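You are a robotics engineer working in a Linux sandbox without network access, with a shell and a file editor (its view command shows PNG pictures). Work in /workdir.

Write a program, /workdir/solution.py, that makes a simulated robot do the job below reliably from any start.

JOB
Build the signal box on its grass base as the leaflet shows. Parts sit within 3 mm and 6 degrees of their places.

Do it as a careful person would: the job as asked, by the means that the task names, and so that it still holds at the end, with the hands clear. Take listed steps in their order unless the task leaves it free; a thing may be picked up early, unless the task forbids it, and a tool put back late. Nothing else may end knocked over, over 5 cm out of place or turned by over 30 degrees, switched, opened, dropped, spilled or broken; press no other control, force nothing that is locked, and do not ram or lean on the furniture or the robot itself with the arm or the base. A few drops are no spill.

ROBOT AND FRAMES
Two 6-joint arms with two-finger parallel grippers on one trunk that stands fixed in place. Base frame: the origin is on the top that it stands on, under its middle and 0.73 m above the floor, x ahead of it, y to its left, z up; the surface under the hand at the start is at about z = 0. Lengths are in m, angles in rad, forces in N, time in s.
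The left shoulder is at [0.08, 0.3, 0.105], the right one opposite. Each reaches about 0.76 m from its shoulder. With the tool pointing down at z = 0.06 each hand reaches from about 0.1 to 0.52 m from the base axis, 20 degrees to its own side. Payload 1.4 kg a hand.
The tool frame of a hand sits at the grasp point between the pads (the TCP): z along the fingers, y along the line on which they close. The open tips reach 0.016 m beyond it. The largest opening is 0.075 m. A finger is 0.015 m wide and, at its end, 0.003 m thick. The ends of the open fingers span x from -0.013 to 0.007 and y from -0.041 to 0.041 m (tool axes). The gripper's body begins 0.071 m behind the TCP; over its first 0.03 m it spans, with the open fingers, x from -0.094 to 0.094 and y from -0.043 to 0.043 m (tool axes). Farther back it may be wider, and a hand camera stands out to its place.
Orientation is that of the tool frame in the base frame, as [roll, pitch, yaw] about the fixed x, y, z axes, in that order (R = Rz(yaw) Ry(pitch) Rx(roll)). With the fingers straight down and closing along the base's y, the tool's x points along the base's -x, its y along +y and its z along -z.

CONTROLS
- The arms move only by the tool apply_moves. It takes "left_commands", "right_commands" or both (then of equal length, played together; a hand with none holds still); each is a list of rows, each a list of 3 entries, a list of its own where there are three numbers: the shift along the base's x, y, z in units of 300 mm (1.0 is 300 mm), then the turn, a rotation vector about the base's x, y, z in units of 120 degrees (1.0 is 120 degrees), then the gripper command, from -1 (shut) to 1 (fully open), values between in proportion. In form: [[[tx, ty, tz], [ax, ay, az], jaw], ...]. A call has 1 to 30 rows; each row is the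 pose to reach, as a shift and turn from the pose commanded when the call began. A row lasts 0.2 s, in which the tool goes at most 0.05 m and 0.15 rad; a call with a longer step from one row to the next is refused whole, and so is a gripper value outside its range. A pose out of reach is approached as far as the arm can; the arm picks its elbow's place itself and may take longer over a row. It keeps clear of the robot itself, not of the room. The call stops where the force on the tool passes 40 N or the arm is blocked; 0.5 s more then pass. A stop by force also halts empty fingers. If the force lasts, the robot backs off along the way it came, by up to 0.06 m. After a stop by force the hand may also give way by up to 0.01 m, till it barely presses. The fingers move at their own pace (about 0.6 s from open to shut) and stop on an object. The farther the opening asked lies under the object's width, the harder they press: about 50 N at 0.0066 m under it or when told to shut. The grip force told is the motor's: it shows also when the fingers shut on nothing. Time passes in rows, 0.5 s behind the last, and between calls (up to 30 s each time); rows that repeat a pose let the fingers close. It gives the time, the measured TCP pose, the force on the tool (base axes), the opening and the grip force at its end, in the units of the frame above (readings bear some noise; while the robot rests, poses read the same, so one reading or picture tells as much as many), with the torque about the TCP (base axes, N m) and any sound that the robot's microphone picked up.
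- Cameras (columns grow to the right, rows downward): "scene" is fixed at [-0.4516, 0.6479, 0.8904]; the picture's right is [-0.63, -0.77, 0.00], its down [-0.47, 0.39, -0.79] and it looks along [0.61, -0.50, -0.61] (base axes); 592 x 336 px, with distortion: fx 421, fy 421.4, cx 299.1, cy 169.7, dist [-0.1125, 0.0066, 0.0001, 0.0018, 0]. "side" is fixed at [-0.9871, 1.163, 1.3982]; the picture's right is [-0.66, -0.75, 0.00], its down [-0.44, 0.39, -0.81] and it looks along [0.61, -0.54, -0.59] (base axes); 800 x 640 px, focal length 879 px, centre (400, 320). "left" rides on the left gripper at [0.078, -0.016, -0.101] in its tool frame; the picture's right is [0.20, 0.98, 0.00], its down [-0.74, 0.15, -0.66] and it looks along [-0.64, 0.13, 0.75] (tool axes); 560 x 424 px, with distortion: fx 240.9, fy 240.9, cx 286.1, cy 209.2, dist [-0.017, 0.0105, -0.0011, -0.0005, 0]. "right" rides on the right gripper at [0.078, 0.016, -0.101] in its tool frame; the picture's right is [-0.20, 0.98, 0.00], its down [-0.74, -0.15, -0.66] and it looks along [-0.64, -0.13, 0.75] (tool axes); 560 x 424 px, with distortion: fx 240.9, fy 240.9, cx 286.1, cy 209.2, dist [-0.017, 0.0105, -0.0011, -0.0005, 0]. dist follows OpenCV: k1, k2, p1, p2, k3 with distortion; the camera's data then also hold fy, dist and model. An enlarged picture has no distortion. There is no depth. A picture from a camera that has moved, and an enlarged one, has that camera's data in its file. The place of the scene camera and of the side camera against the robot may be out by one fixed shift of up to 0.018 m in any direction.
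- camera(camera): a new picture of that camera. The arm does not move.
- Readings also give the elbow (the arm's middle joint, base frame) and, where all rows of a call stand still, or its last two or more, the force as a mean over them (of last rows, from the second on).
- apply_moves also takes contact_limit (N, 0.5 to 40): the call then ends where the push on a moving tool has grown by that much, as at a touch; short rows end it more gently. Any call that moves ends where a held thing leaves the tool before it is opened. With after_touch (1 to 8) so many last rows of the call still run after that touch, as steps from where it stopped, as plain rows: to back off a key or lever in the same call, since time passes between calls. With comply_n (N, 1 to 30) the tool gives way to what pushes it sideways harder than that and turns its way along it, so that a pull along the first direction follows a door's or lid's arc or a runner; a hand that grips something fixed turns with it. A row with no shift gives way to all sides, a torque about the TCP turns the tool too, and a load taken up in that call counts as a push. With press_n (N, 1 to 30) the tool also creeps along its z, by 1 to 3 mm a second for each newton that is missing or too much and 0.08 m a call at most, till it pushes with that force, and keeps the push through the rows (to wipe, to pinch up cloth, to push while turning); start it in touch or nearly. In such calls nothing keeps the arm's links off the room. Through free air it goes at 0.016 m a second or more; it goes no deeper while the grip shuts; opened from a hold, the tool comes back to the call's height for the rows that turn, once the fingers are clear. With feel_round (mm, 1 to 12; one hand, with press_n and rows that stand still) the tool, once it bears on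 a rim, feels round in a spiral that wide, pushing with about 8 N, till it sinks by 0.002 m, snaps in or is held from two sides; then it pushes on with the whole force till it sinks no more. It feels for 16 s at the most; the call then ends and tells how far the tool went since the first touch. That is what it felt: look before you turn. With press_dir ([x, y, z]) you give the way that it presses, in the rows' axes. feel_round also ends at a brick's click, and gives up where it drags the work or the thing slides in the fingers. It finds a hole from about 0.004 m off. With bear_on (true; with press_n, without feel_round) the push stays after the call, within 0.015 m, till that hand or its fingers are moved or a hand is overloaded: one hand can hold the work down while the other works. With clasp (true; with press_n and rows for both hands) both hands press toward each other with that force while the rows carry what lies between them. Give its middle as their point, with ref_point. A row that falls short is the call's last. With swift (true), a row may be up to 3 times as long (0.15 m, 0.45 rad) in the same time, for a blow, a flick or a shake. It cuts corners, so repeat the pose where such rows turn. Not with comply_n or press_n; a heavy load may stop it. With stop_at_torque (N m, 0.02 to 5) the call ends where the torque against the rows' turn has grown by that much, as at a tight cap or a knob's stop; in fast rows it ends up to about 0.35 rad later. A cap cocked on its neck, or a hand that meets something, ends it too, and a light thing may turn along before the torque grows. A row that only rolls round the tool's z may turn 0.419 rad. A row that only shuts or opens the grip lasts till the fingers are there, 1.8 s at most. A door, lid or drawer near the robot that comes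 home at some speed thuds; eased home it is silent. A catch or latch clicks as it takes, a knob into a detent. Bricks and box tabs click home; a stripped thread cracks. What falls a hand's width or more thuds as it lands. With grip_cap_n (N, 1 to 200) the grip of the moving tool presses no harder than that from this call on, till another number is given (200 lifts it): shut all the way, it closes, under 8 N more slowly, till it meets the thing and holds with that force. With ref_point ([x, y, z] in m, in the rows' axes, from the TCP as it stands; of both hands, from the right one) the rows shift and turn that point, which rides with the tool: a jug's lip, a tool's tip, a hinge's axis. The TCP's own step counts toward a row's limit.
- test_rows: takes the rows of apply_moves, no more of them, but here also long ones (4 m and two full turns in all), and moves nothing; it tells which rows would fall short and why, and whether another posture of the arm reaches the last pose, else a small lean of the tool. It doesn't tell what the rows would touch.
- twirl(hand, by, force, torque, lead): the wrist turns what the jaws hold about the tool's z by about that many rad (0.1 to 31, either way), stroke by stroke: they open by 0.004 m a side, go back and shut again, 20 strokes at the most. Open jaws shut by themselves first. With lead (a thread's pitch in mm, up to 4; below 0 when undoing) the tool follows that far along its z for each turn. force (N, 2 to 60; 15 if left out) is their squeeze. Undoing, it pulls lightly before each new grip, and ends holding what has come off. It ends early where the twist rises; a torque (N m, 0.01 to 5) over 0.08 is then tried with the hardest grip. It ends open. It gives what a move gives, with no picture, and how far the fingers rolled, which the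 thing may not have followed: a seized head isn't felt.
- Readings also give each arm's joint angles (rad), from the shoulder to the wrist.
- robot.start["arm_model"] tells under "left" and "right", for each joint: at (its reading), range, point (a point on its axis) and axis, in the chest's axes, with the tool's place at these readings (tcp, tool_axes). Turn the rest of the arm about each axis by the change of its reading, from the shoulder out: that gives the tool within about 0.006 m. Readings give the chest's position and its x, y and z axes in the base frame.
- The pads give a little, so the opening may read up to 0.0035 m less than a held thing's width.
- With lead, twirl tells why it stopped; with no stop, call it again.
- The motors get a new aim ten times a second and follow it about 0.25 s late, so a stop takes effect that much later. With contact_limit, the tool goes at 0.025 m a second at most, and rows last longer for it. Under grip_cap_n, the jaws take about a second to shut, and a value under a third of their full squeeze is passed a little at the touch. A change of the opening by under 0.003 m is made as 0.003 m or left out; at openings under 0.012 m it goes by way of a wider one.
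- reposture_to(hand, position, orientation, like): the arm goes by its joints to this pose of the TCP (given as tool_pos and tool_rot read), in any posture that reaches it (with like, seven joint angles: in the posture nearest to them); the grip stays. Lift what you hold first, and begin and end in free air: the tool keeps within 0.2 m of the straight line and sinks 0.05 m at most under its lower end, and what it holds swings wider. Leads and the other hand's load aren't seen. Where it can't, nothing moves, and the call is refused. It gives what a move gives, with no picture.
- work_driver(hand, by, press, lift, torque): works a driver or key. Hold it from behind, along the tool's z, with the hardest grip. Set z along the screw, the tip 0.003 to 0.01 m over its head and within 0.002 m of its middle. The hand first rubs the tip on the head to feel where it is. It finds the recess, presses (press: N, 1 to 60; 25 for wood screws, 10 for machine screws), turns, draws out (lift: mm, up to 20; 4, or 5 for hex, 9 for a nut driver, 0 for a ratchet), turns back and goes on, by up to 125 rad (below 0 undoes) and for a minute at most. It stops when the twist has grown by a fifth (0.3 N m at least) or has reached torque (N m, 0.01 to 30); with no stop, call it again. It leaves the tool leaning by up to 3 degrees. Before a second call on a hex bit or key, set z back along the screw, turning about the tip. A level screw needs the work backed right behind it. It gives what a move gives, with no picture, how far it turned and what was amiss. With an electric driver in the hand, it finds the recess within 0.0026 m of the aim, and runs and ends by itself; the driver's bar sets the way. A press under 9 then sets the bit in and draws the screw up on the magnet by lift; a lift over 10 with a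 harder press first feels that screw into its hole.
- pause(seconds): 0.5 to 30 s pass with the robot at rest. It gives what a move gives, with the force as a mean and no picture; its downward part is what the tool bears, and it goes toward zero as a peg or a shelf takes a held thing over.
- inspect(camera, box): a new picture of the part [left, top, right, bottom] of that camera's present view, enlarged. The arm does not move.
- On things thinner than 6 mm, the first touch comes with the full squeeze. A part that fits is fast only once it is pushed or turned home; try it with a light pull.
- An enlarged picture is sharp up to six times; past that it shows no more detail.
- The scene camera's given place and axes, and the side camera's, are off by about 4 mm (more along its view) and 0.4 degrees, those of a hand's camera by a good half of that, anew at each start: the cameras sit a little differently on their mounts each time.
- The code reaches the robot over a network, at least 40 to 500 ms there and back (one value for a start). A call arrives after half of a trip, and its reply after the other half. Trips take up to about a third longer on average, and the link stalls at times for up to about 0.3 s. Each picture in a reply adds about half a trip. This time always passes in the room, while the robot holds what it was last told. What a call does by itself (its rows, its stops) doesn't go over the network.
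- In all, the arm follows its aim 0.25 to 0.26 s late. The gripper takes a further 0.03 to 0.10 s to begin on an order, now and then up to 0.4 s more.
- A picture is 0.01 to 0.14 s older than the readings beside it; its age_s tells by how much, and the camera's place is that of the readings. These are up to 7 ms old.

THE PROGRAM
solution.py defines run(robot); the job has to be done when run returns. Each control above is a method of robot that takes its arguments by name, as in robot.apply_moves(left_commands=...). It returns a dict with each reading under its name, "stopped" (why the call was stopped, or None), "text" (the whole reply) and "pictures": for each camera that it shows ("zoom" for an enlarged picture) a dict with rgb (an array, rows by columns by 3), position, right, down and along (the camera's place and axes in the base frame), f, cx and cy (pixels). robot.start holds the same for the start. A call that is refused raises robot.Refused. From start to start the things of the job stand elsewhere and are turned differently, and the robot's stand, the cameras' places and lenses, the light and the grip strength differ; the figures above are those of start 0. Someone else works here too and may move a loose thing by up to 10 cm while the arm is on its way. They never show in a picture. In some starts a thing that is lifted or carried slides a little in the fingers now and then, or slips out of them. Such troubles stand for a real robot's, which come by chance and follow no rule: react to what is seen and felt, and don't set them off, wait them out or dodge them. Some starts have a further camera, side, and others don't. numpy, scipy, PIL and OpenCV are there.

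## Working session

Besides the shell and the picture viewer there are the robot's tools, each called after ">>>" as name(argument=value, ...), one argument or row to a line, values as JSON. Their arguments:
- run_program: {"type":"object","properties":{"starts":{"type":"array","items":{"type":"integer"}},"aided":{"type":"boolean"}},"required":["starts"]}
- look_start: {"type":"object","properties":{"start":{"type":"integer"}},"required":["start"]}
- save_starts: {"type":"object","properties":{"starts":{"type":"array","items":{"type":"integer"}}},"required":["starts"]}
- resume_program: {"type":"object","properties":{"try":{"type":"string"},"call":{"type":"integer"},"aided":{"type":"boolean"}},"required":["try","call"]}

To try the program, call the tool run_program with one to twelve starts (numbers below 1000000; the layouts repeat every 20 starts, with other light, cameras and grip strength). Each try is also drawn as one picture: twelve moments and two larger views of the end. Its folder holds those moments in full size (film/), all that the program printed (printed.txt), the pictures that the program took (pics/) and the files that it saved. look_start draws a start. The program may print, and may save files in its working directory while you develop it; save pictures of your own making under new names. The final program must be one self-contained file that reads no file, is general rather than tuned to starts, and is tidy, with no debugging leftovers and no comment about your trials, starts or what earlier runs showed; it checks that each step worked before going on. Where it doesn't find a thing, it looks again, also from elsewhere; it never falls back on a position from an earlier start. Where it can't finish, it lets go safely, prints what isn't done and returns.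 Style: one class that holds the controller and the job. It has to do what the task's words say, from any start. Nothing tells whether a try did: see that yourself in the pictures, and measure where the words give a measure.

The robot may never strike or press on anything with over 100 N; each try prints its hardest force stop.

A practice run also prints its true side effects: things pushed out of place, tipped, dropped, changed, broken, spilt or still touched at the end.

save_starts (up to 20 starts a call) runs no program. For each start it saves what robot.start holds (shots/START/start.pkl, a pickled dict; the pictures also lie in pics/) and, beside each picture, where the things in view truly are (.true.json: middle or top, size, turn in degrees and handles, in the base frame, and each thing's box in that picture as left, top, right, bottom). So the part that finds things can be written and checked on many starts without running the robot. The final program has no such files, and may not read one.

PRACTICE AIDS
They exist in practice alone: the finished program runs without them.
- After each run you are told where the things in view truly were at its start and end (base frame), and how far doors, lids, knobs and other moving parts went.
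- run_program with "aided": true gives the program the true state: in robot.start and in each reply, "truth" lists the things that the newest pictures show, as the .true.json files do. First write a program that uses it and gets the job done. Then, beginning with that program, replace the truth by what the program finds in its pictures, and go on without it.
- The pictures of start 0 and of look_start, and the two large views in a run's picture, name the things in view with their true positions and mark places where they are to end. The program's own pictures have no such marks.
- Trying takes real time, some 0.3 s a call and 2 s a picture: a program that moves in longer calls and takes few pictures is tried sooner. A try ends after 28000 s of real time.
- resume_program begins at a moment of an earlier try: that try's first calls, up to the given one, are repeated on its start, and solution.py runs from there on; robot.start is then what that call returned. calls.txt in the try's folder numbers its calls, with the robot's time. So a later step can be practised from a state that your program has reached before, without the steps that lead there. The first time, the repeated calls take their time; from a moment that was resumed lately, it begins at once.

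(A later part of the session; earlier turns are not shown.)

```bash
cd /workdir; cat src/f_job.py | head -520
```

```text
# ---------------------------------------------------------------- the job

BACK_WALL = 0.68              # how far ahead the arms may go at the most
SURE = 0.5                    # the share of a thing's edges that must fit for it to count as seen
STRADDLE = (0.014, 0.009, 0.006)    # how much wider than a part the fingers open to take it, as the room allows
RELEASE = (0.009, 0.006)            # the same, to let it go
WITHDRAWAL = pose(np.outer((0, 15, 35, 80), (0, 0, -MM)))    # a hand's way to and from a part that the other holds
BENCH = (-0.84, 0.32)         # how far the bench goes to each side of the wall board
BOARDS = {"wall board": ("window wall", "short wall", "floor", "levers"), "roof board": ("roof", "cabin", "stairs")}
SEARCH_ORDER = ("base", "roof", "cabin", "floor", "window wall", "long wall", "stairs", "door wall", "short wall",
                "levers", "chimney", "butt", "stove")


class Builder:
    """Builds the signal box. A step that goes wrong raises RuntimeError, and the part is tried afresh."""

    def __init__(self, robot):
        self.robot, self.reading = robot, dict(robot.start)
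        self.rng = np.random.default_rng(0)
        self.table = paint_table()
        self.kit = make_kit()
        self.things = {**self.kit, **make_furniture()}
        self.lost = set(self.things) - {"feet"}
        self.grasps = lru_cache(None)(lambda name: grasps_of(self.kit[name]))
        self.misses = dict.fromkeys(self.kit, 0)
        self.setbacks, self.width = 0, dict.fromkeys(HANDS, 0)
        self.q = {hand: joints_for(inv(SHOULDER[hand]) @ self.read(hand)) for hand in HANDS}
        self.jaw = dict.fromkeys(HANDS, WIDEST)
        self.errors = {hand: USUAL_ERRORS.copy() for hand in HANDS}
        self.lens = robot.start["pictures"]
        self.mount = {hand: inv(self.read(hand)) @ prepare(self.lens[hand]).told for hand in HANDS}
        self.pose = {**{EYE[hand]: self.mount[hand] for hand in HANDS}, **dict.fromkeys(self.things, np.eye(4))}
        self.parent = {**{EYE[hand]: hand for hand in HANDS}, **dict.fromkeys(self.things)}
        blocks = {**dict.fromkeys(HANDS, np.diag(ARM_DEVIATIONS ** 2)), **dict.fromkeys(EYE.values(), spread(1.5, 0.25)),
                  **dict.fromkeys(self.things, np.zeros((6, 6)))}
        ends = np.cumsum([len(block) for block in blocks.values()])
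        self.slot = {key: slice(end - len(blocks[key]), end) for key, end in zip(blocks, ends)}
        self.cov = block_diag(*blocks.values())
        self.views, self.answers = [], {}
        self.ground, self.front, self.sides = 0.09, 0.5, (-0.41, 0.6)

    # ---- what is where: one Kalman filter over the arms' errors, the cameras' mounts and the things

    def read(self, hand):
        return pose(self.reading[hand + "_tool_pos"], Rotation.from_euler("xyz", self.reading[hand + "_tool_rot"]).as_rotvec())

    def known(self):
        return [name for name in self.things if not self.lost & {name, self.parent[name]}]

    def where(self, key):
        if key in HANDS:
            return true_links(key, self.q[key], self.errors[key])[-1]
        return np.eye(4) if key is None else self.where(self.parent[key]) @ self.pose[key]

    def locate(self, key):
        """The pose of a hand, camera or thing, and how it changes with the filter's state."""
        J = np.zeros((6, len(self.cov)))
        if key in HANDS:
            tools = true_links(key, self.q[key], self.errors[key] + 1e-5 * np.eye(25, 24, -1))[:, -1]
            J[:, self.slot[key]] = (inv(tools[0]) @ tools[1:])[:, [0, 1, 2, 2, 0, 1], [3, 3, 3, 1, 2, 0]].T / 1e-5
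        elif key is not None:
            J = adjoint(inv(self.pose[key])) @ self.locate(self.parent[key])[1]
            J[:, self.slot[key]] += np.eye(6)
        return self.where(key), J

    def relate(self, viewer, key):
        """Like locate, as seen from another hand, camera or thing."""
        (A, JA), (B, JB) = self.locate(viewer), self.locate(key)
        return inv(A) @ B, JB - adjoint(inv(B) @ A) @ JA

    def assume(self, name, T, covariance):
        slot = self.slot[name]
        self.pose[name], self.parent[name] = T, None
        self.lost.discard(name)
        self.cov[slot], self.cov[:, slot] = 0, 0
        self.cov[slot, slot] = covariance

    def attach(self, name, parent):
        """From now on the thing moves with that hand or thing, or with nothing."""
        change = np.eye(len(self.cov))
        self.pose[name], change[self.slot[name]] = self.relate(parent, name)
        self.parent[name], self.cov = parent, change @ self.cov @ change.T

    def loosen(self, name, covariance):
        self.cov[self.slot[name], self.slot[name]] += covariance

    def doubt(self, name):
        """How a thing may have shifted unnoticed: in the fingers, in its seat or on the table."""
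        if self.parent[name] in HANDS:
            return about(inv(self.pose[name]) @ at(z=8), spread((5, 0.3, 5), (0.7, 8, 0.7)))
        middle = pose(self.things[name].middle, twist_of(inv(self.where(name)))[3:])
        return about(middle, spread(1.5, 2) if self.parent[name] else spread((6, 6, 0.5), (0.5, 0.5, 5)))

    def correct(self, viewer, name, seen, information):
        """Takes in a measured pose of a thing, given with its information."""
        total = np.zeros(len(self.cov))
        for _ in range(2):
            T, H = self.relate(viewer, name)
            gain = self.cov @ H.T @ np.linalg.solve(np.eye(6) + information @ H @ self.cov @ H.T, information)
            step = gain @ (twist_of(inv(T) @ seen) + H @ total) - total
            total += step
            for hand in HANDS:
                self.errors[hand] += step[self.slot[hand]]
            for key in self.pose:
                self.pose[key] = self.pose[key] @ nudge(step[self.slot[key]])
        self.cov -= gain @ H @ self.cov
        self.cov = (self.cov + self.cov.T) / 2

    def posture(self, joints):
        """Notes the arms' joint readings; a joint's play is forgotten as it turns."""
        for hand, q in joints.items():
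            kept = np.exp(-np.maximum(np.abs(q - self.q[hand]) - 3e-4, 0) / 0.3)
            play = np.arange(len(self.cov))[self.slot[hand]][18:]
            self.errors[hand][18:] *= kept
            self.cov[play] *= kept[:, None]
            self.cov[:, play] *= kept
            self.cov[play, play] += (1 - kept ** 2) * PLAY ** 2
            self.q[hand] = q

    # ---- looking

    def snap(self, hand, window=None):
        """A picture from a hand's camera: all of it, or a window enlarged."""
        if window is None:
            view = prepare(self.robot.camera(camera=hand)["pictures"][hand])
        else:
            view = prepare(self.robot.inspect(camera=hand, box=[int(v) for v in window])["pictures"]["zoom"])
        self.posture({hand: joints_for(inv(SHOULDER[hand]) @ view.told @ inv(self.mount[hand]))})
        view.hand, view.table, view.q = hand, self.table, dict(self.q)
        view.grippers = {h: gripper(h, round(self.reading[h + "_opening"] / MM)) for h in HANDS}
        arms = np.concatenate([self.arm_balls(h, self.q[h])[:14 if h != hand else 9] for h in HANDS] + [MAST])
        rays, mask = coarse_rays(view)
        view.arms = mask(blocked(carry(inv(self.where(EYE[hand])), arms[:, :3]), arms[:, 3], rays))
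        return view

    def window(self, hand, points):
        """The part of a hand camera's picture that holds some points."""
        lens = self.lens[hand]
        size, seen = np.array(lens["rgb"].shape[1::-1]), carry(inv(self.where(EYE[hand])), points)
        px = np.clip(seen[:, :2] / np.maximum(seen[:, 2:], MM) * lens["f"] + (lens["cx"], lens["cy"]), 0, size)
        span = size * np.clip(((np.ptp(px, axis=0) + 24) / size).max(), 1 / 6, 0.75)
        corner = np.clip((px.min(0) + px.max(0) - span) / 2, 0, size - span)
        return *corner, *(corner + span)

    def scene(self, view, without=None):
        """All that is known, as the view's camera should see it."""
        camera = inv(self.where(EYE[view.hand]))
        return ([(self.things[name], camera @ self.where(name)) for name in self.known() if name != without]
                + [(view.grippers[hand], camera @ self.where(hand)) for hand in HANDS])

    def measure(self, view, name):
        """Fits a known thing to a view and learns from it. True if it is there, False if not, None if the view can't tell."""
        thing, eye, others = self.things[name], EYE[view.hand], self.scene(view, name)
        T, H = self.relate(eye, name)
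        noise = about(pose(thing.middle, twist_of(inv(T))[3:]),
                      spread((0.25, 0.25, 0.3 + 0.1 * norm(T[:3, 3]) / norm(thing.half)), 0.15))
        prior = H @ self.cov @ H.T + noise
        due = outline(view, [(thing, T)] + others, [1.3, 3], 300).contrast.sum()
        if due < 16:
            return None
        fit = align(view, [(thing, T)] + others, prior, self.rng)
        if not fit or fit.quality < 0.65:
            wider = align(view, [(thing, T)] + others, prior + self.doubt(name), self.rng)
            fit = wider if wider and wider.quality > (fit.quality + 0.12 if fit else 0) else fit
        if not fit or fit.quality < SURE:
            return False if due > 40 and (not fit or fit.quality < 0.3) else None
        information = np.linalg.solve(np.eye(6) + 0.3 * fit.information @ noise, 0.3 * fit.information)
        miss = twist_of(inv(T) @ fit.pose)
        if miss @ np.linalg.solve(np.eye(6) + information @ H @ self.cov @ H.T, information) @ miss > 25:
            self.loosen(name, self.doubt(name))
        self.correct(eye, name, fit.pose, information)
        return True

    def observe(self, hand, points=None):
        """Takes a picture, of all or round some points, and measures the parts in it. Returns those that it shows."""
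        view = self.snap(hand, None if points is None else self.window(hand, points))
        shown = []
        for name in filter(self.kit.__contains__, self.known()):
            there = self.measure(view, name)
            if there is not None:
                self.misses[name] = 0 if there else self.misses[name] + 1
            if there:
                shown.append(name)
        return shown

    def recall(self, view):
        """Notes, from all that has been learnt since, where a kept view was taken and what stood round it."""
        self.posture(view.q)
        view.camera = self.where(EYE[view.hand])
        view.around = self.scene(view)

    def likeness(self, name, T, views, most, lean):
        """Refines a guess at a part's pose in the views that show it best. Returns the share of its edges that fit, and the pose."""
        thing = self.things[name]
        riders = [(self.things[rider], self.pose[rider]) for rider in self.kit if self.parent[rider] == name]

        def scene(view):
            return [(shape, inv(view.camera) @ T @ P) for shape, P in [(thing, np.eye(4))] + riders] + view.around

        middle = pose(thing.middle, twist_of(inv(T))[3:])
        prior, slack = about(middle, spread(3, (lean, lean, 6))), about(middle, spread(2, 2.5 if name == "base" else 0.7))
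        counts = np.array([outline(view, scene(view), [1.3, 3], 2000).contrast.sum() for view in views])
        fitting, due = 0, 20
        for i in np.argsort(-counts)[:min(most, (counts >= 12).sum())]:
            fit = align(views[i], scene(views[i]), prior + slack, self.rng)
            weights = np.where(fit.edge.contrast, 1, 0.5) if fit else np.ones(counts[i])
            fitting, due = fitting + (weights @ fit.fits if fit else 0), due + weights.sum()
            if fit and fit.quality > 0.4:
                information = np.linalg.solve(np.eye(6) + fit.information @ slack, fit.information)
                prior = inv(inv(prior) + information)
                T = T @ nudge(prior @ information @ twist_of(inv(T) @ views[i].camera @ fit.pose))
        return fitting / due, T

    def fits_in(self, name, T):
        """Whether a part could be at a pose without being inside another."""
        points = carry(T, self.things[name].skin.points[:200])
        return all((nearness(self.things[other].solid, carry(inv(self.where(other)), points)) < MM).mean() < 0.35
                   for other in self.known() if other in self.kit)

    def search(self, name, views, fallen):
        """How well a part fits the views at best, on any side and anywhere, and its pose there. One that has fallen may lean or lie on others."""
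        thing = self.things[name]
        ways = [(0.13, 0), (0.13, 0.5)] if fallen else [(0.018, 0)]
        found = [self.likeness(name, T, views, 2, 0.5 + 12 * lean) for rest in thing.rests for highest, lean in ways
                 for T in [T for T in guesses(thing, rest, views, self.rng, highest, lean) if self.fits_in(name, T)][:4]]
        found = [T for _, T in sorted(found, key=lambda entry: -entry[0])[:2]]
        found += [T @ turn for T in found[:1 + (not fallen)] for turn in thing.half_turns[2 * (not fallen):]
                  if apart(thing, turn, thing.twins).min() > MM]
        found += [self.where(name), self.seats(name)[0]] if fallen else []
        found = [self.likeness(name, T, views, 6, 0.5 + 2 * fallen) for T in found]
        return max([entry for entry in found if self.fits_in(name, entry[1])], key=lambda entry: entry[0], default=(0, None))

    def adopt(self, name, T, views, fallen=False):
        """Takes a pose for a part's and refines it, and the arms' errors with it, in the views."""
        thing, lean = self.things[name], 3 if fallen else 0.7
        if name == "base":
            T = level_poses(np.r_[T[:2, 3], 0, np.arctan2(T[1, 0], T[0, 0])])
        doubt = spread((30, 30, 0.3), (0.1, 0.1, 10)) if name == "base" else spread(4, (lean, lean, 0.2 / norm(thing.half)))
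        self.assume(name, T, about(pose(thing.middle, twist_of(inv(T))[3:]), doubt))
        self.misses[name] = 0
        for view in views:
            self.posture(view.q)
            self.measure(view, name)

    def uncover(self, fallen=False):
        """Works out what in the kept views isn't known yet; what has fallen may lie on the other parts."""
        for view in self.views:
            self.recall(view)
            bearers = [self.things[name] for name in (self.kit if fallen else ())] + [self.things["wall board"]]
            bearing = [any(shape is bearer for bearer in bearers) for shape, _ in view.around]
            account(view, *([entry for entry, bears in zip(view.around, bearing) if bears == side] for side in (False, True)), self.sides)

    def find(self, names, least, fallen=False):
        """Searches the kept views for those of some parts that are lost. Returns the likely places of any that aren't found."""
        hints, news = [], True
        for name in sorted(self.lost & set(names), key=SEARCH_ORDER.index):
            if news:
                self.uncover(fallen)
            likeness, T = self.search(name, self.views, fallen)
            news = likeness > least
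            if news:
                self.adopt(name, T, self.views, fallen)
            elif likeness > 0.25:
                hints.append(carry(T, self.things[name].middle[None])[0])
        self.take({})
        return hints

    def blind_spot(self, tried):
        """The place on the bench that the kept views show worst, apart from those tried."""
        points = self.rng.uniform((0.08, self.sides[0] + 0.06, 0.015), (FRONT - 0.03, self.sides[1] - 0.06, 0.015), (3000, 3))
        seen = 3 * (norm(points[:, None, :2] - np.reshape(tried, (-1, 3))[:, :2]) < 0.1).sum(1) + 0.3 * norm(points - (0.28, 0, 0))
        for name in self.known():
            seen += 9 * (nearness(self.things[name].solid, carry(inv(self.where(name)), points)) < 4 * MM)
        for view in self.views:
            px = pixels(view, carry(inv(view.camera), points))
            seen += coverage(view.camera, points)[0] * within(view, px) * view.free[pixel_index(view, px)]
        return points[seen.argmin()]

    def seek(self, names, hints, fallen=False):
        """Looks for parts till all are found: closely where they seem to be, and where the bench hasn't been seen."""
        tried = []
        for attempt in range(10):
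            if not self.lost & set(names):
                return
            fresh = [hint for hint in hints if (norm(np.reshape(tried, (-1, 3)) - hint) < 0.03).sum() < 2]
            for middle in fresh:
                self.study(middle, 0.04)
            tried += fresh
            for _ in range(2 * bool(attempt or not fresh)):
                tried.append(self.blind_spot(tried))
                self.study(tried[-1], 0.07)
            hints = self.find(names, max(0.6 - 0.025 * attempt, 0.45), fallen)
        if self.lost & set(names):
            raise RuntimeError("can't find the " + ", ".join(self.lost & set(names)))

    def study(self, middle, half):
        """Looks at a place from two sides, with the nearer hand, or rather with one that is free."""
        hand = "left" if middle[1] > 0.03 + 0.2 * (bool(self.load("left")) - bool(self.load("right"))) else "right"
        self.park(OTHER[hand])
        for _ in range(2):
            self.scout(hand, middle, (half, half))
        self.uncover()

    def tell_ends(self, name):
        """Finds out, by close looks from all round, which way round a part is whose ends differ by no more than a chamfer."""
        thing, self.views = self.things[name], []
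        for _ in range(3):
            self.study(carry(self.where(name), thing.middle[None])[0], 0.02)
        self.lost.add(name)
        self.uncover()
        ways = [self.likeness(name, self.where(name) @ turn, self.views, 6, 2) for turn in (np.eye(4), thing.half_turns[0])]
        self.adopt(name, max(ways, key=lambda way: way[0])[1], self.views, fallen=True)
        self.take({})

    def find_panel(self, name, near):
        self.lost.add(name)
        self.uncover()
        self.assume(name, panel_near(self.things[name], near, self.views, self.rng), 0)
        self.take({})

    def survey(self):
        """Looks over the bench, tunes both arms on the base, and finds the leaflet, the parts and their boards."""
        self.lost = set(self.things) - {"feet"}
        for hand in HANDS:
            self.park(hand)
        for hand in HANDS:
            side = np.sign(SHOULDER[hand][1, 3])
            for middle, half in [((0.3, 0), (0.1, 0.12))] * 2 + [((0.3, 0.23 * side), (0.21, 0.32))] * 5 + [((0.54, 0.2 * side), (0.04, 0.2))]:
                self.scout(hand, middle, half)
            self.park(hand)
        self.discover()

    def discover(self):
        self.uncover()
        self.views.sort(key=lambda view: -(view.free & (self.table[view.cells.ravel(), PAINT["grass"]] > 1)).sum() / view.f ** 2)
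        for view in self.views[:6]:
            likeness, T = self.search("base", [view], False)
            if likeness > SURE:
                self.adopt("base", T, self.views)
                break
        self.find_panel("leaflet", (0.52, self.where("base")[1, 3]))
        self.lost.add("base")
        self.find(self.kit, 0.6)
        for board, names in BOARDS.items():
            self.seek(names, self.find(names, 0.6))
            self.find_panel(board, np.mean([self.where(name)[:3, 3] for name in names], 0))
            self.sides = self.where("wall board")[1, 3] + np.array(BENCH)
        self.seek(self.kit, self.find(self.kit, 0.6))
        if self.where("butt")[2, 2] < 0.5:
            self.tell_ends("butt")
        self.ground, self.front = 0, BACK_WALL

    def refind(self, name):
        """Looks anew for a part that isn't where it was, with the arms kept above it."""
        last, fallen = self.where(name), name != "base"
        tallest = max(carry(self.where(n), self.things[n].box)[:, 2].max() for n in self.kit if name in (n, self.parent[n]))
        self.attach(name, None)
        self.lost.add(name)
        self.views, self.ground = [], min(tallest, 0.11)
        for _ in range(2):
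            self.study(last[:3, 3], 0.11)
        self.seek([name], self.find([name], 0.6, fallen), fallen)
        if name == "butt":
            self.tell_ends(name)
        self.ground = 0
        if fallen and self.seated(name):
            self.attach(name, "base")

    # ---- moving

    def solve(self, hand, tools):
        """The joint readings at which the tool truly has these poses."""
        errors = self.errors[hand]
        q = joints_for(inv(SHOULDER[hand] @ nudge(errors[:6])) @ tools)
        return q - bend(q - errors[6:12], errors)

    def load(self, hand):
        return next((name for name in self.known() if self.parent[name] == hand), None)

    def arm_balls(self, hand, q):
        return balls(true_links(hand, q, self.errors[hand]))

    def room(self, hand, q, opening=None, others=None, without=None, daring=0):
        """The clearance of an arm, and of what it holds, at several joint readings; daring brings the hand nearer to the robot itself."""
        frames = true_links(hand, q, self.errors[hand])
        tools, spheres, load = frames[:, -1], balls(frames), self.load(hand)
        movers = [(gripper(hand, round((opening or self.reading[hand + "_opening"]) / MM)), tools)]
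        if load and load != without:
            movers.append((self.things[load].solid, tools @ self.pose[load]))
        middles, radii = spheres[:, 4:14, :3], spheres[0, 4:14, 3]
        others = self.arm_balls(OTHER[hand], self.q[OTHER[hand]]) if others is None else others
        gaps = [ball_gap(spheres[:, 2:], np.r_[others, MAST]) - 0.01, ball_gap(spheres[:, 14:17], spheres[:, 2:6]) + 0.01,
                norm(carry(tools, CAMERA_BODY[hand]) - spheres[:, 2:6, :3]).min(1) - 0.064 + daring, outreach(q) - 0.04]
        for points, radius in [(middles, radii)] + [(carry(poses, shape.corners.reshape(-1, 3) if shape is not movers[0][0] else shape.probes), 0)
                                                    for shape, poses in movers]:
            x, y, z = np.moveaxis(points, -1, 0)
            fences = [z - self.ground, 0.9 * (np.minimum(self.front + 0.4 * z, BACK_WALL) - x), y - self.sides[0] - 0.03, self.sides[1] + 0.15 - y]
            gaps.append((np.min(fences, 0) - radius).min(1))
        for name in self.known():
            if name not in (load, without):
                solid, T = self.things[name].solid, self.where(name)
                gaps += [gap(shape, poses, solid, T) + daring * (name == "feet") for shape, poses in movers]
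                gaps.append((nearness(solid, carry(inv(T), middles)) - radii).min(1))
        return np.min(gaps, 0)

    def take(self, reply):
        self.reading.update(reply)
        self.posture({hand: joints_for(inv(SHOULDER[hand]) @ self.read(hand)) for hand in HANDS})

    def rows(self, hand, start, poses):
        return {hand + "_commands": [[((T[:3, 3] - start[:3, 3]) / 0.3).tolist(), (twist_of(T @ inv(start))[3:] / (120 * DEG)).tolist(),
                                      2 * self.jaw[hand] / WIDEST - 1] for T in poses]}

    def admitted(self, hand, q, opening):
        """Asks the robot, once, whether it would keep clear of itself at a joint reading; it judges by the fingers as they stand."""
        key = hand, *q.round(3)
        if key not in self.answers:
            if self.jaw[hand] != opening:
                self.set_jaw(hand, opening)
            way = SHOULDER[hand] @ links(np.linspace(self.q[hand], q, 7)[1:])[:, -1]
            self.answers[key] = "no clear posture" not in self.robot.test_rows(**self.rows(hand, self.read(hand), way))["text"]
        return self.answers[key]

    def play(self, hand, poses, **options):
        """Runs through tool poses as they are read; True if a touch that was felt for has ended it.
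        Each call starts from the pose reached, which makes up for the soft joints."""
        for first in range(0, len(poses), 30):
            start = poses[first - 1] if first else self.read(hand)
            self.take(self.robot.apply_moves(**self.rows(hand, start, poses[first:first + 30]), **options))
            for holder in filter(self.load, HANDS):
                if self.jaw[holder] == 0 and not self.holds(holder):
                    raise RuntimeError(f"the {self.load(holder)} has slipped out of the fingers")
            if self.reading["stopped"] and not options:
                raise RuntimeError(f"the {hand} arm was stopped: {self.reading['stopped']}")
            if self.reading["stopped"]:
                return True
        return False

    def follow(self, hand, path, pace, **options):
        """Runs along joint readings, easing in and out, at no more than the given way in each row."""
        tools = links(path)[:, -1]
        turns = Rotation.from_matrix(tools[1:, :3, :3] @ tools[:-1, :3, :3].transpose(0, 2, 1)).magnitude()
        way = np.r_[0, np.cumsum(np.maximum(norm(np.diff(tools[:, :3, 3], axis=0)) / pace, turns / 0.13) + 1e-9)]
        share = np.linspace(0, 1, int(1.5 * way[-1]) + 2)[1:]
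        q = np.stack([np.interp(way[-1] * share ** 2 * (3 - 2 * share), way, angles) for angles in path.T], 1)
        return self.play(hand, SHOULDER[hand] @ links(np.r_[q, q[-1:], q[-1:]])[:, -1], **options)

    def travel(self, hand, goal):
        """Goes by the joints to a posture, over or round whatever is in the way: detours are tried, and the best is bettered."""
        ends = np.array([self.q[hand], goal])
        clear, least, best = self.room(hand, ends), np.inf, None
        for attempt in range(500):
            if attempt < 10 or attempt % 3 == 0:
                stops = ends + self.rng.normal(size=(2, 6)) * min(attempt / 150, 0.6) + np.array([0, -1, 0, 0.5, 0, 0]) * (attempt % 10) / 16
            else:
                stops = best + self.rng.normal(size=(2, 6)) * self.rng.choice((0.04, 0.1, 0.25))
            corners = [ends[0], *np.clip(stops, LIMITS[0] + 0.03, LIMITS[1] - 0.03), goal]
            path = np.concatenate([np.linspace(a, b, 2 + int(norm((b - a) * (3, 3, 2, 2, 1, 1)) / 0.15)) for a, b in zip(corners, corners[1:])])
            tips = links(path)[:, -1, :3, 3]
            easing = 1 / (1 + (attempt / 250) ** 2)
            needed = np.minimum(0.004 + 0.016 * easing, (clear + 0.15 * easing * norm(tips[:, None] - tips[[0, -1]])).min(1))
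            lack = needed - 0.002 - self.room(hand, path)
            if lack.max() < 0:
                return self.follow(hand, path, 0.025 if self.load(hand) else 0.04)
            if (cost := norm(np.maximum(lack, 0)) + 5e-5 * len(path)) < least:
                least, best = cost, stops
        raise RuntimeError(f"the {hand} arm has no free way")

    def vantages(self, hand, points, near, far):
        """Joint readings at which the hand's camera looks at some of these points, and its poses there."""
        count = 6000
        turns = Rotation.from_euler("ZYZ", self.rng.uniform((0, 105, 0), (360, 175, 360), (count, 3)), degrees=True)
        cameras = (pose(self.rng.choice(points, count), turns.as_rotvec())
                   @ pose(np.outer(self.rng.uniform(near, far, count), (0, 0, -1)), self.rng.uniform((-0.45, -0.35, 0), (-0.25, 0.35, 0), (count, 3))))
        q = self.solve(hand, cameras @ inv(self.pose[EYE[hand]]))
        good = np.flatnonzero(leeway(q) > 0.08)[:400]
        return q[good], cameras[good]

    def scout(self, hand, middle, half):
        """Takes pictures that show as much of an area as can be from a new side, and keeps them for searching."""
        points = middle[:2] + self.rng.uniform(-1, 1, (200, 2)) * half
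        points = np.c_[np.clip(points, (0.06, self.sides[0] - 0.1), (FRONT, self.sides[1])), np.full(200, 0.02)]
        q, cameras = self.vantages(hand, points, 0.2, 0.38)
        shown, sights = coverage(cameras, points)
        shown *= nearness(self.things["feet"], points + np.array([-0.02, 0.03, 0.07, 0.12])[:, None, None, None] * sights).min(0) > 0
        novelty = np.ones(shown.shape)
        for view in self.views:
            shown_before, sights_before = coverage(view.told, points)
            novelty *= np.sqrt(1 - shown_before * np.maximum(0.4, 1 - norm(sights - sights_before)) + 1e-3)
        merit = (shown * novelty).sum(1) * (self.room(hand, q) > 0.025)
        if merit.any():
            self.travel(hand, q[merit.argmax()])
            windows = [self.window(hand, points)] if max(half) < 0.05 else [(0, 0, 300, 225), (260, 0, 560, 225)]
            self.views += [self.snap(hand, window) for window in windows]

    def reach(self, hand, *targets, pace=0.01, **options):
        """Goes straight through true tool poses."""
        stops = [self.where(hand), *targets]
        path = self.solve(hand, np.concatenate([a @ nudge(np.linspace(0, 1, 8)[:, None] * twist_of(inv(a) @ b)) for a, b in zip(stops, stops[1:])]))
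        if leeway(path[-1]) < -0.02:
            raise RuntimeError(f"a pose is out of the {hand} arm's reach")
        return self.follow(hand, path, pace, **options)

    def stray(self, hand, target):
        """How far the fingertips, or the corners of what they hold, are to the side of where a tool pose has them."""
        load = self.load(hand)
        points = carry(self.pose[load], self.things[load].box) if load else np.array([(0, y, 0.016) for y in both(0.02)])
        misses = carry(self.where(hand), points) - carry(target, points)
        return norm(misses * (1, 1, 0.25)).max()

    def settle(self, hand, target, tolerance):
        """Comes down to a true tool pose, again if it is missed: the joints' friction then acts alike each time."""
        for attempt in range(4):
            self.reach(hand, raised(target, self.ceiling(hand, target, 0.012)), target, pace=0.004)
            if self.stray(hand, target) < tolerance * (1 + attempt / 3):
                return

    def ceiling(self, hand, tool, height):
```

```bash
cd /workdir; sed -n 520,960p src/f_job.py
```

```text
    def ceiling(self, hand, tool, height):
        """How much of a height the tool can rise from a pose."""
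        heights = np.linspace(0, height, 11)
        return heights[np.cumprod(leeway(self.solve(hand, raised(tool, heights))) > 0).sum() - 1] if leeway(self.solve(hand, tool)) > 0 else 0

    def rise(self, hand, height):
        tool = self.where(hand)
        height = self.ceiling(hand, tool, height)
        self.reach(hand, raised(tool, np.clip(0.055 - tool[2, 3], 0, min(height, 0.02))), off_foot(raised(tool, height)), pace=0.007)

    def park(self, hand, coming=()):
        """Draws an arm back, out of the other's way, also at joint readings that this is about to have."""
        side, other = np.sign(SHOULDER[hand][1, 3]), OTHER[hand]
        rests = np.array([(swing * side, *bends, 1.3, 0, 0) for bends in ((-0.45, 1.6), (-0.7, 1.5)) for swing in (0.1, -0.1, 0.5, 0.9)])
        room = self.room(hand, rests, others=self.arm_balls(other, np.array([self.q[other], *coming])).reshape(-1, 4))
        rest = rests[np.argmax(np.minimum(room, 0.025))]
        if np.abs(self.q[hand] - rest).max() > 0.1:
            self.travel(hand, rest)

    def set_jaw(self, hand, opening):
        self.jaw[hand] = float(np.clip(opening, 0, WIDEST))
        self.play(hand, [self.read(hand)] * 3)

    # ---- planning

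    def seats(self, name):
        thing = self.things[name]
        return self.where(thing.on) @ thing.place @ thing.twins

    def drift(self, name, T):
        """How far a part at a pose is to the side of its place on the base."""
        place, middle = np.eye(4), np.r_[self.kit[name].middle, 1]
        while name != "base":
            place, name = self.kit[name].place @ place, self.kit[name].on
        return ((T - self.where("base") @ place) @ middle)[:3] * (1, 1, 0)

    def aim(self, name, plan):
        """Where a plan puts its part down; in a seat, the play is used to make up for the drift of the parts below."""
        if plan.spot is not None:
            return plan.spot
        seat = self.seats(name)[plan.goal]
        return pose(-0.5 * MM * np.tanh(self.drift(name, seat) / MM)) @ seat

    def spots(self, name):
        """Free places on the table or on a board at which a part can be set down to be taken anew."""
        thing, count = self.things[name], 1500
        rests = np.array([raised(rest, -carry(rest, thing.solid.probes)[:, 2].min()) for rest in thing.rests[:1 + (name in ("butt", "stove", "chimney"))]])
        poses = level_poses(self.rng.uniform((0.15, -0.4, 0, -np.pi), (0.47, 0.4, 0, np.pi), (count, 4))) @ self.rng.choice(rests, count)
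        poses = poses @ self.rng.choice(thing.twins, count)
        on = {board: (np.abs(carry(inv(self.where(board)) @ poses, thing.box)[..., :2]) < self.things[board].half[:2] - 0.015).all((1, 2))
              for board in ("wall board", "roof board")}
        poses = raised(poses, 8 * MM * (on["wall board"] | on["roof board"]))
        free = ~cramped(poses)
        for other in set(self.known()) - {name}:
            free &= gap(thing.solid, raised(poses, 0.015 * on.get(other, 0)), self.things[other].solid, self.where(other)) > 0.012
        return poses[free][:120]

    def strain(self, hand, tools, lift):
        """A quick cost of tool poses that are reached from above: their lean, and the joints' nearness to their limits."""
        flat = tools.reshape(-1, 4, 4)
        cost = np.full(len(flat), np.inf)
        i = np.flatnonzero(flat[:, 2, 2] < 0.02)
        slack = np.minimum(leeway(self.solve(hand, flat[i])), leeway(self.solve(hand, raised(flat[i], lift))))
        i, slack = i[slack > 0.03], slack[slack > 0.03]
        above = (flat[i, 2, :3] @ gripper(hand, 30).probes.T).min(1) + flat[i, 2, 3] > 1.5 * MM
        cost[i] = np.where(above, (np.arccos(-flat[i, 2, 2].clip(-1)) / 0.6) ** 2 + (np.maximum(0.25 - slack, 0) / 0.15) ** 2, np.inf)
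        return cost.reshape(tools.shape[:-2])

    def tightness(self, hand, tool, width, gaps, lift, without):
        """The cost of too little room at a tool pose and above it, and the opening that leaves the most."""
        q, options = self.solve(hand, raised(tool, np.array([0, 0.25, 0.5, 1]) * lift)), []
        least = -2 * MM if self.load(hand) else max(0.8 - 0.5 * self.setbacks, -1) * MM
        close = cramped(tool) and not self.load(hand)
        daring = 0.01 * (close and self.setbacks > 0)
        for extra in gaps[-1:] if daring else gaps:
            room = self.room(hand, q, width + extra, MAST, without, daring).min()
            cost = sum((max(0, 4 * MM - clearance) / (2 * MM)) ** 2 for clearance in (room, extra / 2))
            options.append((cost if room > least else np.inf, width + extra))
            if not least - (extra - gaps[-1]) / 2 < room < 4 * MM:
                break
        cost, opening = min(options)
        barred = close and cost < np.inf and not all(self.admitted(hand, angles, opening) for angles in q[[0, 2, 3]])
        return np.inf if barred else cost, opening

    def headroom(self, name, T):
        """How far a part is lifted from a pose, or starts above it."""
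        near_seat = apart(self.things[name], T, self.seats(name)).min() < 0.06
        return 0.02 + self.things[name].entry if near_seat else 0.022 if cramped(T) else 0.04

    def takings(self, name, source):
        """A part's grasps, widths, costs and skews. After a setback others come first; near a foot, narrow ones shifted away from it."""
        tools, widths, costs = self.grasps(name)
        varied = cramped(source) and self.setbacks > 0
        shifts, skews = np.random.default_rng(self.setbacks).uniform((3 * MM, -0.35), (5 * MM, 0.35), (len(costs), 2)).T * varied
        costs = costs + self.rng.exponential(0.4 * self.setbacks + 1e-3, len(costs)) + (skews / 0.3) ** 2 + varied * widths / MM
        return tools @ pose(np.outer(shifts * np.sign((source @ tools)[:, 0, 0]), (1, 0, 0))), widths, costs, skews

    def transfer(self, name, source, goals, extra=0):
        """The best hand, grasp and goal for one move of a part; with no source, it is held already."""
        if source is None:
            hands, tools, widths = [self.parent[name]], inv(self.pose[name])[None], [self.width[self.parent[name]]]
            costs = skews = np.zeros(1)
        else:
            hands, (tools, widths, costs, skews) = HANDS, self.takings(name, source)
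            starts = source @ tools @ askew(skews)
        lift, options = self.headroom(name, goals[0]), []
        for hand in hands:
            picks = costs if source is None else costs + self.strain(hand, starts, self.headroom(name, source))
            usable = np.flatnonzero(picks < np.inf)
            totals = picks[usable, None] + self.strain(hand, goals @ tools[usable, None], lift) + extra
            for g, row in zip(usable, totals):
                options += [(row[goal], hand, g, goal) for goal in np.argsort(row)[:4 if source is not None else 40] if row[goal] < np.inf]
        best, at_source = SimpleNamespace(cost=np.inf), {}
        for cost, hand, g, goal in sorted(options)[:2500]:
            if cost > best.cost - 0.2:
                break
            if (hand, g) not in at_source:
                at_source[hand, g] = (0, None) if source is None else self.tightness(
                    hand, starts[g], widths[g], STRADDLE, self.headroom(name, source), None)
            picking, straddle = at_source[hand, g]
            if cost + picking < best.cost:
                putting, release = self.tightness(hand, goals[goal] @ tools[g], widths[g], RELEASE, lift, name)
                if cost + picking + putting < best.cost:
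                    best = SimpleNamespace(cost=cost + picking + putting, hand=hand, grasp=tools[g], skew=skews[g], width=widths[g],
                                           straddle=straddle, release=release, goal=goal, spot=None, meeting=None)
        return best

    def plan(self, name):
        """The next move on the best way to a part's seat: straight there, to a spot where it is taken anew, or to the other hand."""
        best = self.route(name, 1)
        if best.cost > 30:
            best = min(best, self.passing(name), key=lambda option: option.cost)
        if best.cost == np.inf:
            best = self.route(name, 2)
        if best.cost == np.inf:
            raise RuntimeError(f"no way to take the {name} to its place")
        return best

    def route(self, name, stops):
        """The first move of the best way to a part's seat with no more than so many stops."""
        source = None if self.parent[name] in HANDS else self.where(name)
        best = self.transfer(name, source, self.seats(name))
        if not stops or best.cost < (15 if source is None else 9) or name.endswith("wall"):
            return best
        spots, (tools, _, costs) = self.spots(name), self.grasps(name)
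        onward = np.full(len(spots), np.inf)
        for hand in HANDS:
            seating = costs + self.strain(hand, self.seats(name) @ tools[:, None], self.headroom(name, self.seats(name)[0])).min(1)
            usable = np.argsort(seating + 6 * spots[:, 2, :3] @ tools[:, :3, 2].T)[:, :300]
            onward = np.minimum(onward, (seating[usable] + self.strain(hand, spots[:, None] @ tools[usable], 0.04)).min(1))
        lying = np.abs(spots[:, 2, 2]) < 0.5
        for attempt in range(6 // stops):
            first = self.transfer(name, source, spots, np.where(lying * (attempt % 2), np.inf, onward))
            if first.cost < best.cost:
                first.spot = spots[first.goal]
                first.cost += self.imagine(name, first.spot, stops - 1) - onward[first.goal] + 2
                onward[first.goal] = np.inf
                best = min(best, first, key=lambda option: option.cost)
        return best

    def imagine(self, name, T, stops):
        """What it would cost to seat a part if it stood at another pose."""
        now = self.pose[name], self.parent[name]
        self.pose[name], self.parent[name] = T, None
        cost = self.route(name, stops).cost
        self.pose[name], self.parent[name] = now
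        return cost

    def choices(self, name, hand, poses, gaps, without):
        """A mixed choice of the grasps in which a hand can have a part at one of some poses."""
        (tools, widths, costs), lift, found = self.grasps(name), self.headroom(name, poses[0]), []
        strains = self.strain(hand, poses @ tools[:, None], lift)
        goals = (strains + self.rng.exponential(5, strains.shape)).argmin(1)
        costs = costs + strains[np.arange(len(goals)), goals]
        for g in np.argsort(costs + self.rng.exponential(8, len(costs)))[:min(80, np.isfinite(costs).sum())]:
            tight, opening = self.tightness(hand, poses[goals[g]] @ tools[g], widths[g], gaps, lift, without)
            found.append(SimpleNamespace(cost=costs[g] + tight, hand=hand, grasp=tools[g], skew=0, width=widths[g], straddle=opening, meeting=None))
        return found

    def passing(self, name):
        """The next move of the best way to a part's seat on which one hand passes it to the other."""
        holder, pairs = self.parent[name], []
        for giver in [holder] if holder in HANDS else HANDS:
            firsts = ([SimpleNamespace(cost=0, hand=giver, grasp=inv(self.pose[name]), width=self.width[giver])] if holder in HANDS
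                      else self.choices(name, giver, self.where(name)[None], STRADDLE, None))
            seconds = self.choices(name, OTHER[giver], self.seats(name), RELEASE, name)
            pairs += [(first, second) for first in firsts for second in seconds if first.cost + second.cost < np.inf]
        for first, second in sorted(pairs, key=lambda pair: pair[0].cost + pair[1].cost):
            shapes = [gripper(grip.hand, round((grip.width + STRADDLE[0]) / MM), 4 * MM) for grip in (first, second)]
            if (gap(shapes[0], first.grasp @ WITHDRAWAL, shapes[1], second.grasp).min() > (3 if holder in HANDS else 6) * MM
                    < gap(shapes[1], second.grasp @ WITHDRAWAL, shapes[0], first.grasp).min()):
                second.meeting = self.meeting(first, second)
                if second.meeting is not None:
                    plan = second if holder in HANDS else first
                    plan.cost = first.cost + second.cost + 15
                    return plan
        return SimpleNamespace(cost=np.inf)

    def meeting(self, *grips):
        """A pose in free air at which both hands can hold a part in their grasps, if there is one."""
        poses = pose(self.rng.uniform((0.22, -0.2, 0.15), (0.45, 0.2, 0.3), (3000, 3)), Rotation.random(3000, self.rng).as_rotvec())
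        q = {grip.hand: self.solve(grip.hand, poses[:, None] @ grip.grasp @ WITHDRAWAL[[0, -1]]) for grip in grips}
        ease = np.minimum(*(leeway(q[hand]).min(1) for hand in HANDS))
        for i in np.argsort(-ease)[:min(12, (ease > 0.1).sum())]:
            if all(self.room(hand, q[hand][i], others=self.arm_balls(OTHER[hand], q[OTHER[hand]][i, 0])[:14]).min() > 0.01 for hand in HANDS):
                return poses[i]
        return None

    def station(self, hand, name, goal):
        """Takes the other hand's camera to where it best sees the held part go in."""
        watcher, thing = OTHER[hand], self.things[name]
        tools = raised(goal @ inv(self.pose[name]), np.array([0, thing.entry, self.headroom(name, goal)]))
        worker = self.arm_balls(hand, np.r_[self.solve(hand, tools), [self.q[hand]]])
        points = carry(raised(goal, np.array([0, thing.entry])), self.rng.choice(thing.edge.points, 40)).reshape(-1, 3)
        q, cameras = self.vantages(watcher, points, 0.16, 0.45)
        free = np.flatnonzero(self.room(watcher, q, others=worker.reshape(-1, 4)) > 0.03)[:60]
        scene = [(self.things[n].solid, self.where(n)) for n in self.known() if n != name] + [(gripper(hand, round(self.width[hand] / MM)), tools[1])]
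        own = (tools[1] @ self.pose[EYE[hand]])[:3, 3] - points.mean(0)
        merits = []
        for camera in cameras[free]:
            seen, sight = carry(inv(camera), points), camera[:3, 3] - points.mean(0)
            depth = cast([(shape, inv(camera) @ T) for shape, T in scene], seen[:, :2] / seen[:, 2:])[0]
            shown = (depth > seen[:, 2] - 2 * MM) & (coverage(camera, points)[0] > 0) & ~blocked(carry(inv(camera), worker[1, :14, :3]), worker[1, :14, 3], seen[:, :2] / seen[:, 2:])
            merits.append(shown.mean() * (0.3 + norm(np.cross(own, sight)) / norm(own) / norm(sight)) / norm(sight) ** 0.5)
        if merits:
            self.travel(watcher, q[free[np.argmax(merits)]])

    # ---- handling

    def surroundings(self, name, poses, margin):
        thing = self.things[name]
        return carry(np.array(poses), thing.box + np.sign(thing.box - thing.middle) * margin).reshape(-1, 3)

    def check(self, hand, name, needed=True):
        """Measures a part in an enlarged picture, and gives it up as lost if it isn't there."""
        misses = self.misses[name]
        shown = name in self.observe(hand, self.surroundings(name, [self.where(name)], 0.008))
        if self.misses[name] > misses or misses and needed and not shown:
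            raise RuntimeError(f"the {name} is not where it was")

    def approach(self, hand, tool, lift, name):
        """Goes to well above a tool pose and makes sure that a part there, and the loose ones round it, haven't been moved."""
        self.travel(hand, self.solve(hand, raised(off_foot(tool), self.ceiling(hand, off_foot(tool), max(lift, 0.07)))))
        self.observe(hand)
        self.check(hand, name)
        for other in self.known():
            if self.misses.get(other) and self.parent[other] is None:
                self.check(hand, other, needed=False)

    def holds(self, hand):
        return max(self.width[hand] - 4 * MM, 0.5 * MM) < self.reading[hand + "_opening"] < self.width[hand] + 2 * MM

    def grip(self, name, plan):
        """Shuts the fingers on a part, if they have come to where they can take it."""
        self.width[plan.hand] = plan.width
        if self.stray(plan.hand, self.where(name) @ plan.grasp @ askew(plan.skew)) > 5 * MM:
            raise RuntimeError(f"the fingers can't get to the {name}")
        self.set_jaw(plan.hand, 0)
        if not self.holds(plan.hand):
            raise RuntimeError(f"the fingers missed the {name}")
        self.attach(name, plan.hand)
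        self.pose[name] = askew(plan.skew) @ self.pose[name]
        self.loosen(name, about(inv(self.pose[name]), spread(1, 1.5 + 12 * abs(plan.skew))))

    def pick(self, name, plan):
        hand, lift = plan.hand, self.headroom(name, self.where(name))
        flat = np.ptp(carry(self.where(name), self.things[name].box)[:, 2]) < 9 * MM

        def tool(height=0):
            return raised(self.where(name) @ plan.grasp @ askew(plan.skew), height)

        self.park(OTHER[hand], [self.solve(hand, tool())])
        self.jaw[hand] = min(WIDEST, plan.width + 0.04)
        self.approach(hand, tool(), lift, name)
        self.set_jaw(hand, plan.straddle)
        self.settle(hand, tool(0.6 * lift), 1.2 * MM)
        self.check(hand, name)
        for height in (5 * MM, -3 * MM * flat):
            if self.reach(hand, tool(height), pace=0.005, contact_limit=8) and self.where(hand)[2, 3] > tool(2 * MM)[2, 3]:
                raise RuntimeError(f"the fingers met something on their way down to the {name}")
        self.grip(name, plan)
        self.rise(hand, max(lift, 0.04))

    def hand_over(self, name, plan):
        taker, giver = plan.hand, OTHER[plan.hand]
        offering = self.solve(giver, plan.meeting @ inv(self.pose[name]))
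        self.park(taker, [offering])
        self.travel(giver, offering)
        self.jaw[taker] = min(WIDEST, plan.width + STRADDLE[0])
        self.travel(taker, self.solve(taker, self.where(name) @ plan.grasp @ WITHDRAWAL[-1]))
        self.loosen(name, 0.04 * self.doubt(name))
        for way in WITHDRAWAL[[2, 1, 0]]:
            self.watch(giver, name, self.where(name))
            if self.reach(taker, self.where(name) @ plan.grasp @ way, pace=0.005, contact_limit=10):
                raise RuntimeError(f"the fingers met something on their way to the {name}")
        self.grip(name, plan)
        self.set_jaw(giver, self.width[giver] + STRADDLE[0])
        self.reach(giver, self.where(giver) @ WITHDRAWAL[-1], pace=0.007)

    def watch(self, hand, name, goal):
        """Measures the held part and what is round its goal, with both hands' cameras."""
        points = self.surroundings(name, [self.where(name), goal], 0.015)
        shown = [self.observe(eye, points) for eye in (OTHER[hand], hand)]
        if self.misses["base"] and "base" not in map(self.parent.get, sum(shown, [])):
            raise RuntimeError("the base is not where it was")
        return shown

    def above(self, name, goal):
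        """How high the highest corner of a part is above where it should be."""
        corners = self.things[name].box
        return (carry(self.where(name), corners) - carry(goal, corners))[:, 2].max()

    def lower(self, hand, name, goal, force):
        """Lets the held part straight down till it bears on something."""
        while (height := self.above(name, goal)) > -2 * MM:
            if self.reach(hand, raised(goal, max(height - 0.015, -3 * MM)) @ inv(self.pose[name]), pace=0.002, contact_limit=force) or height < 0.012:
                return

    def feel(self, hand):
        """Feels round for the hole with a held part that bears on its rim."""
        self.play(hand, [self.read(hand)] * 2, press_n=5, press_dir=[0, 0, -1], feel_round=3)

    def put(self, name, plan):
        hand, thing = plan.hand, self.things[name]
        entry = thing.entry if plan.spot is None else 0

        def goal(height=0):
            return raised(self.aim(name, plan), height)

        self.park(OTHER[hand], [self.solve(hand, goal() @ inv(self.pose[name]))])
        self.loosen(name, 0.04 * self.doubt(name))
        self.approach(hand, goal() @ inv(self.pose[name]), self.headroom(name, goal()), "base")
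        self.station(hand, name, goal())
        self.watch(hand, name, goal())
        for attempt in range(6):
            inside = self.above(name, goal()) < entry - 8 * MM
            if not inside:
                self.settle(hand, goal(entry + 4 * MM) @ inv(self.pose[name]), MM)
                self.watch(hand, name, goal())
                if self.stray(hand, goal(entry + 4 * MM) @ inv(self.pose[name])) > (0.7 * MM if entry else 2 * MM):
                    self.settle(hand, goal(entry + 4 * MM) @ inv(self.pose[name]), 0.6 * MM)
            self.lower(hand, name, goal(), 10 if inside else 5)
            if entry and self.above(name, goal()) > max(entry - 3 * MM, 2.5 * MM):
                self.feel(hand)
                self.lower(hand, name, goal(), 5)
            self.watch(hand, name, goal())
            centred = not entry or attempt > 2 or norm(self.drift(name, self.where(name))) < 1.7 * MM
            if centred and self.above(name, goal()) < (2.2 * MM if entry else 4.5 * MM):
                break
        else:
            raise RuntimeError(f"the {name} doesn't go in")
        self.set_jaw(hand, plan.release)
        self.attach(name, "base" if plan.spot is None else None)
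        self.loosen(name, about(pose(thing.middle), spread(0.7, 1)))
        self.rise(hand, self.headroom(name, goal()))
        self.watch(hand, name, goal())

    def seated(self, name):
        if name not in self.known() or self.parent[name] in HANDS:
            return False
        miss = [twist_of(inv(seat) @ self.where(name)) for seat in self.seats(name)]
        return any(norm(m[:3]) < 2.5 * MM and norm(m[3:5 if self.things[name].round else 6]) < 4.5 * DEG for m in miss)

    def advance(self, name):
        """Takes the next step toward seating a part: finding what is missing comes first."""
        astray = [n for n in self.kit if n in self.lost or self.setbacks and self.misses[n] and self.parent[n] is None]
        if self.lost & set(BOARDS):
            self.survey()
        elif astray:
            self.refind(astray[0])
        elif self.parent[name] not in HANDS:
            self.pick(name, self.plan(name))
        else:
            plan = self.plan(name)
            (self.put if plan.meeting is None else self.hand_over)(name, plan)

    def recover(self):
        """Gets the hands clear after a setback."""
        for hand in HANDS:
            name = self.load(hand)
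            if name and not self.holds(hand):
                self.attach(name, None)
                self.misses[name] = 1
            if not self.load(hand) and self.jaw[hand] == 0:
                self.set_jaw(hand, self.reading[hand + "_opening"] + RELEASE[0])
            if self.where(hand)[2, 3] < 0.15:
                self.rise(hand, 0.06)

    def fit(self, name):
        """Seats a part, and recovers from each setback on the way."""
        trouble, self.setbacks = None, 0
        for _ in range(40):
            try:
                if trouble:
                    self.recover()
                elif self.seated(name):
                    return
                else:
                    self.advance(name)
                trouble = None
            except (RuntimeError, self.robot.Refused) as setback:
                trouble = setback
                self.setbacks += 1
                if self.setbacks > 8:
                    raise
        raise RuntimeError(f"the {name} doesn't stay in its place")

    def let_go(self, hand):
        """Sets down what a hand still holds: on a free spot if there is a way, else gently where it is."""
        with suppress(RuntimeError, self.robot.Refused):
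            spots = self.spots(name := self.load(hand))
            plan = self.transfer(name, None, spots)
            if plan.cost < np.inf:
                plan.spot = spots[plan.goal]
                self.put(name, plan)
        if name := self.load(hand):
            with suppress(RuntimeError, self.robot.Refused):
                self.reach(hand, raised(self.where(hand), -self.where(hand)[2, 3]), pace=0.005, contact_limit=5)
            self.attach(name, None)
            self.set_jaw(hand, self.width[hand] + RELEASE[0])
            self.rise(hand, 0.06)

    def build(self):
        undone = list(self.kit)[1:]
        try:
            while undone:
                self.fit(undone[0])
                undone.pop(0)
        except (RuntimeError, self.robot.Refused) as trouble:
            print(f"Not done ({trouble}). Not in place: {', '.join(undone)}.")
        for hand in HANDS:
            with suppress(RuntimeError, self.robot.Refused):
                if self.load(hand):
                    self.let_go(hand)
                self.park(hand)
```

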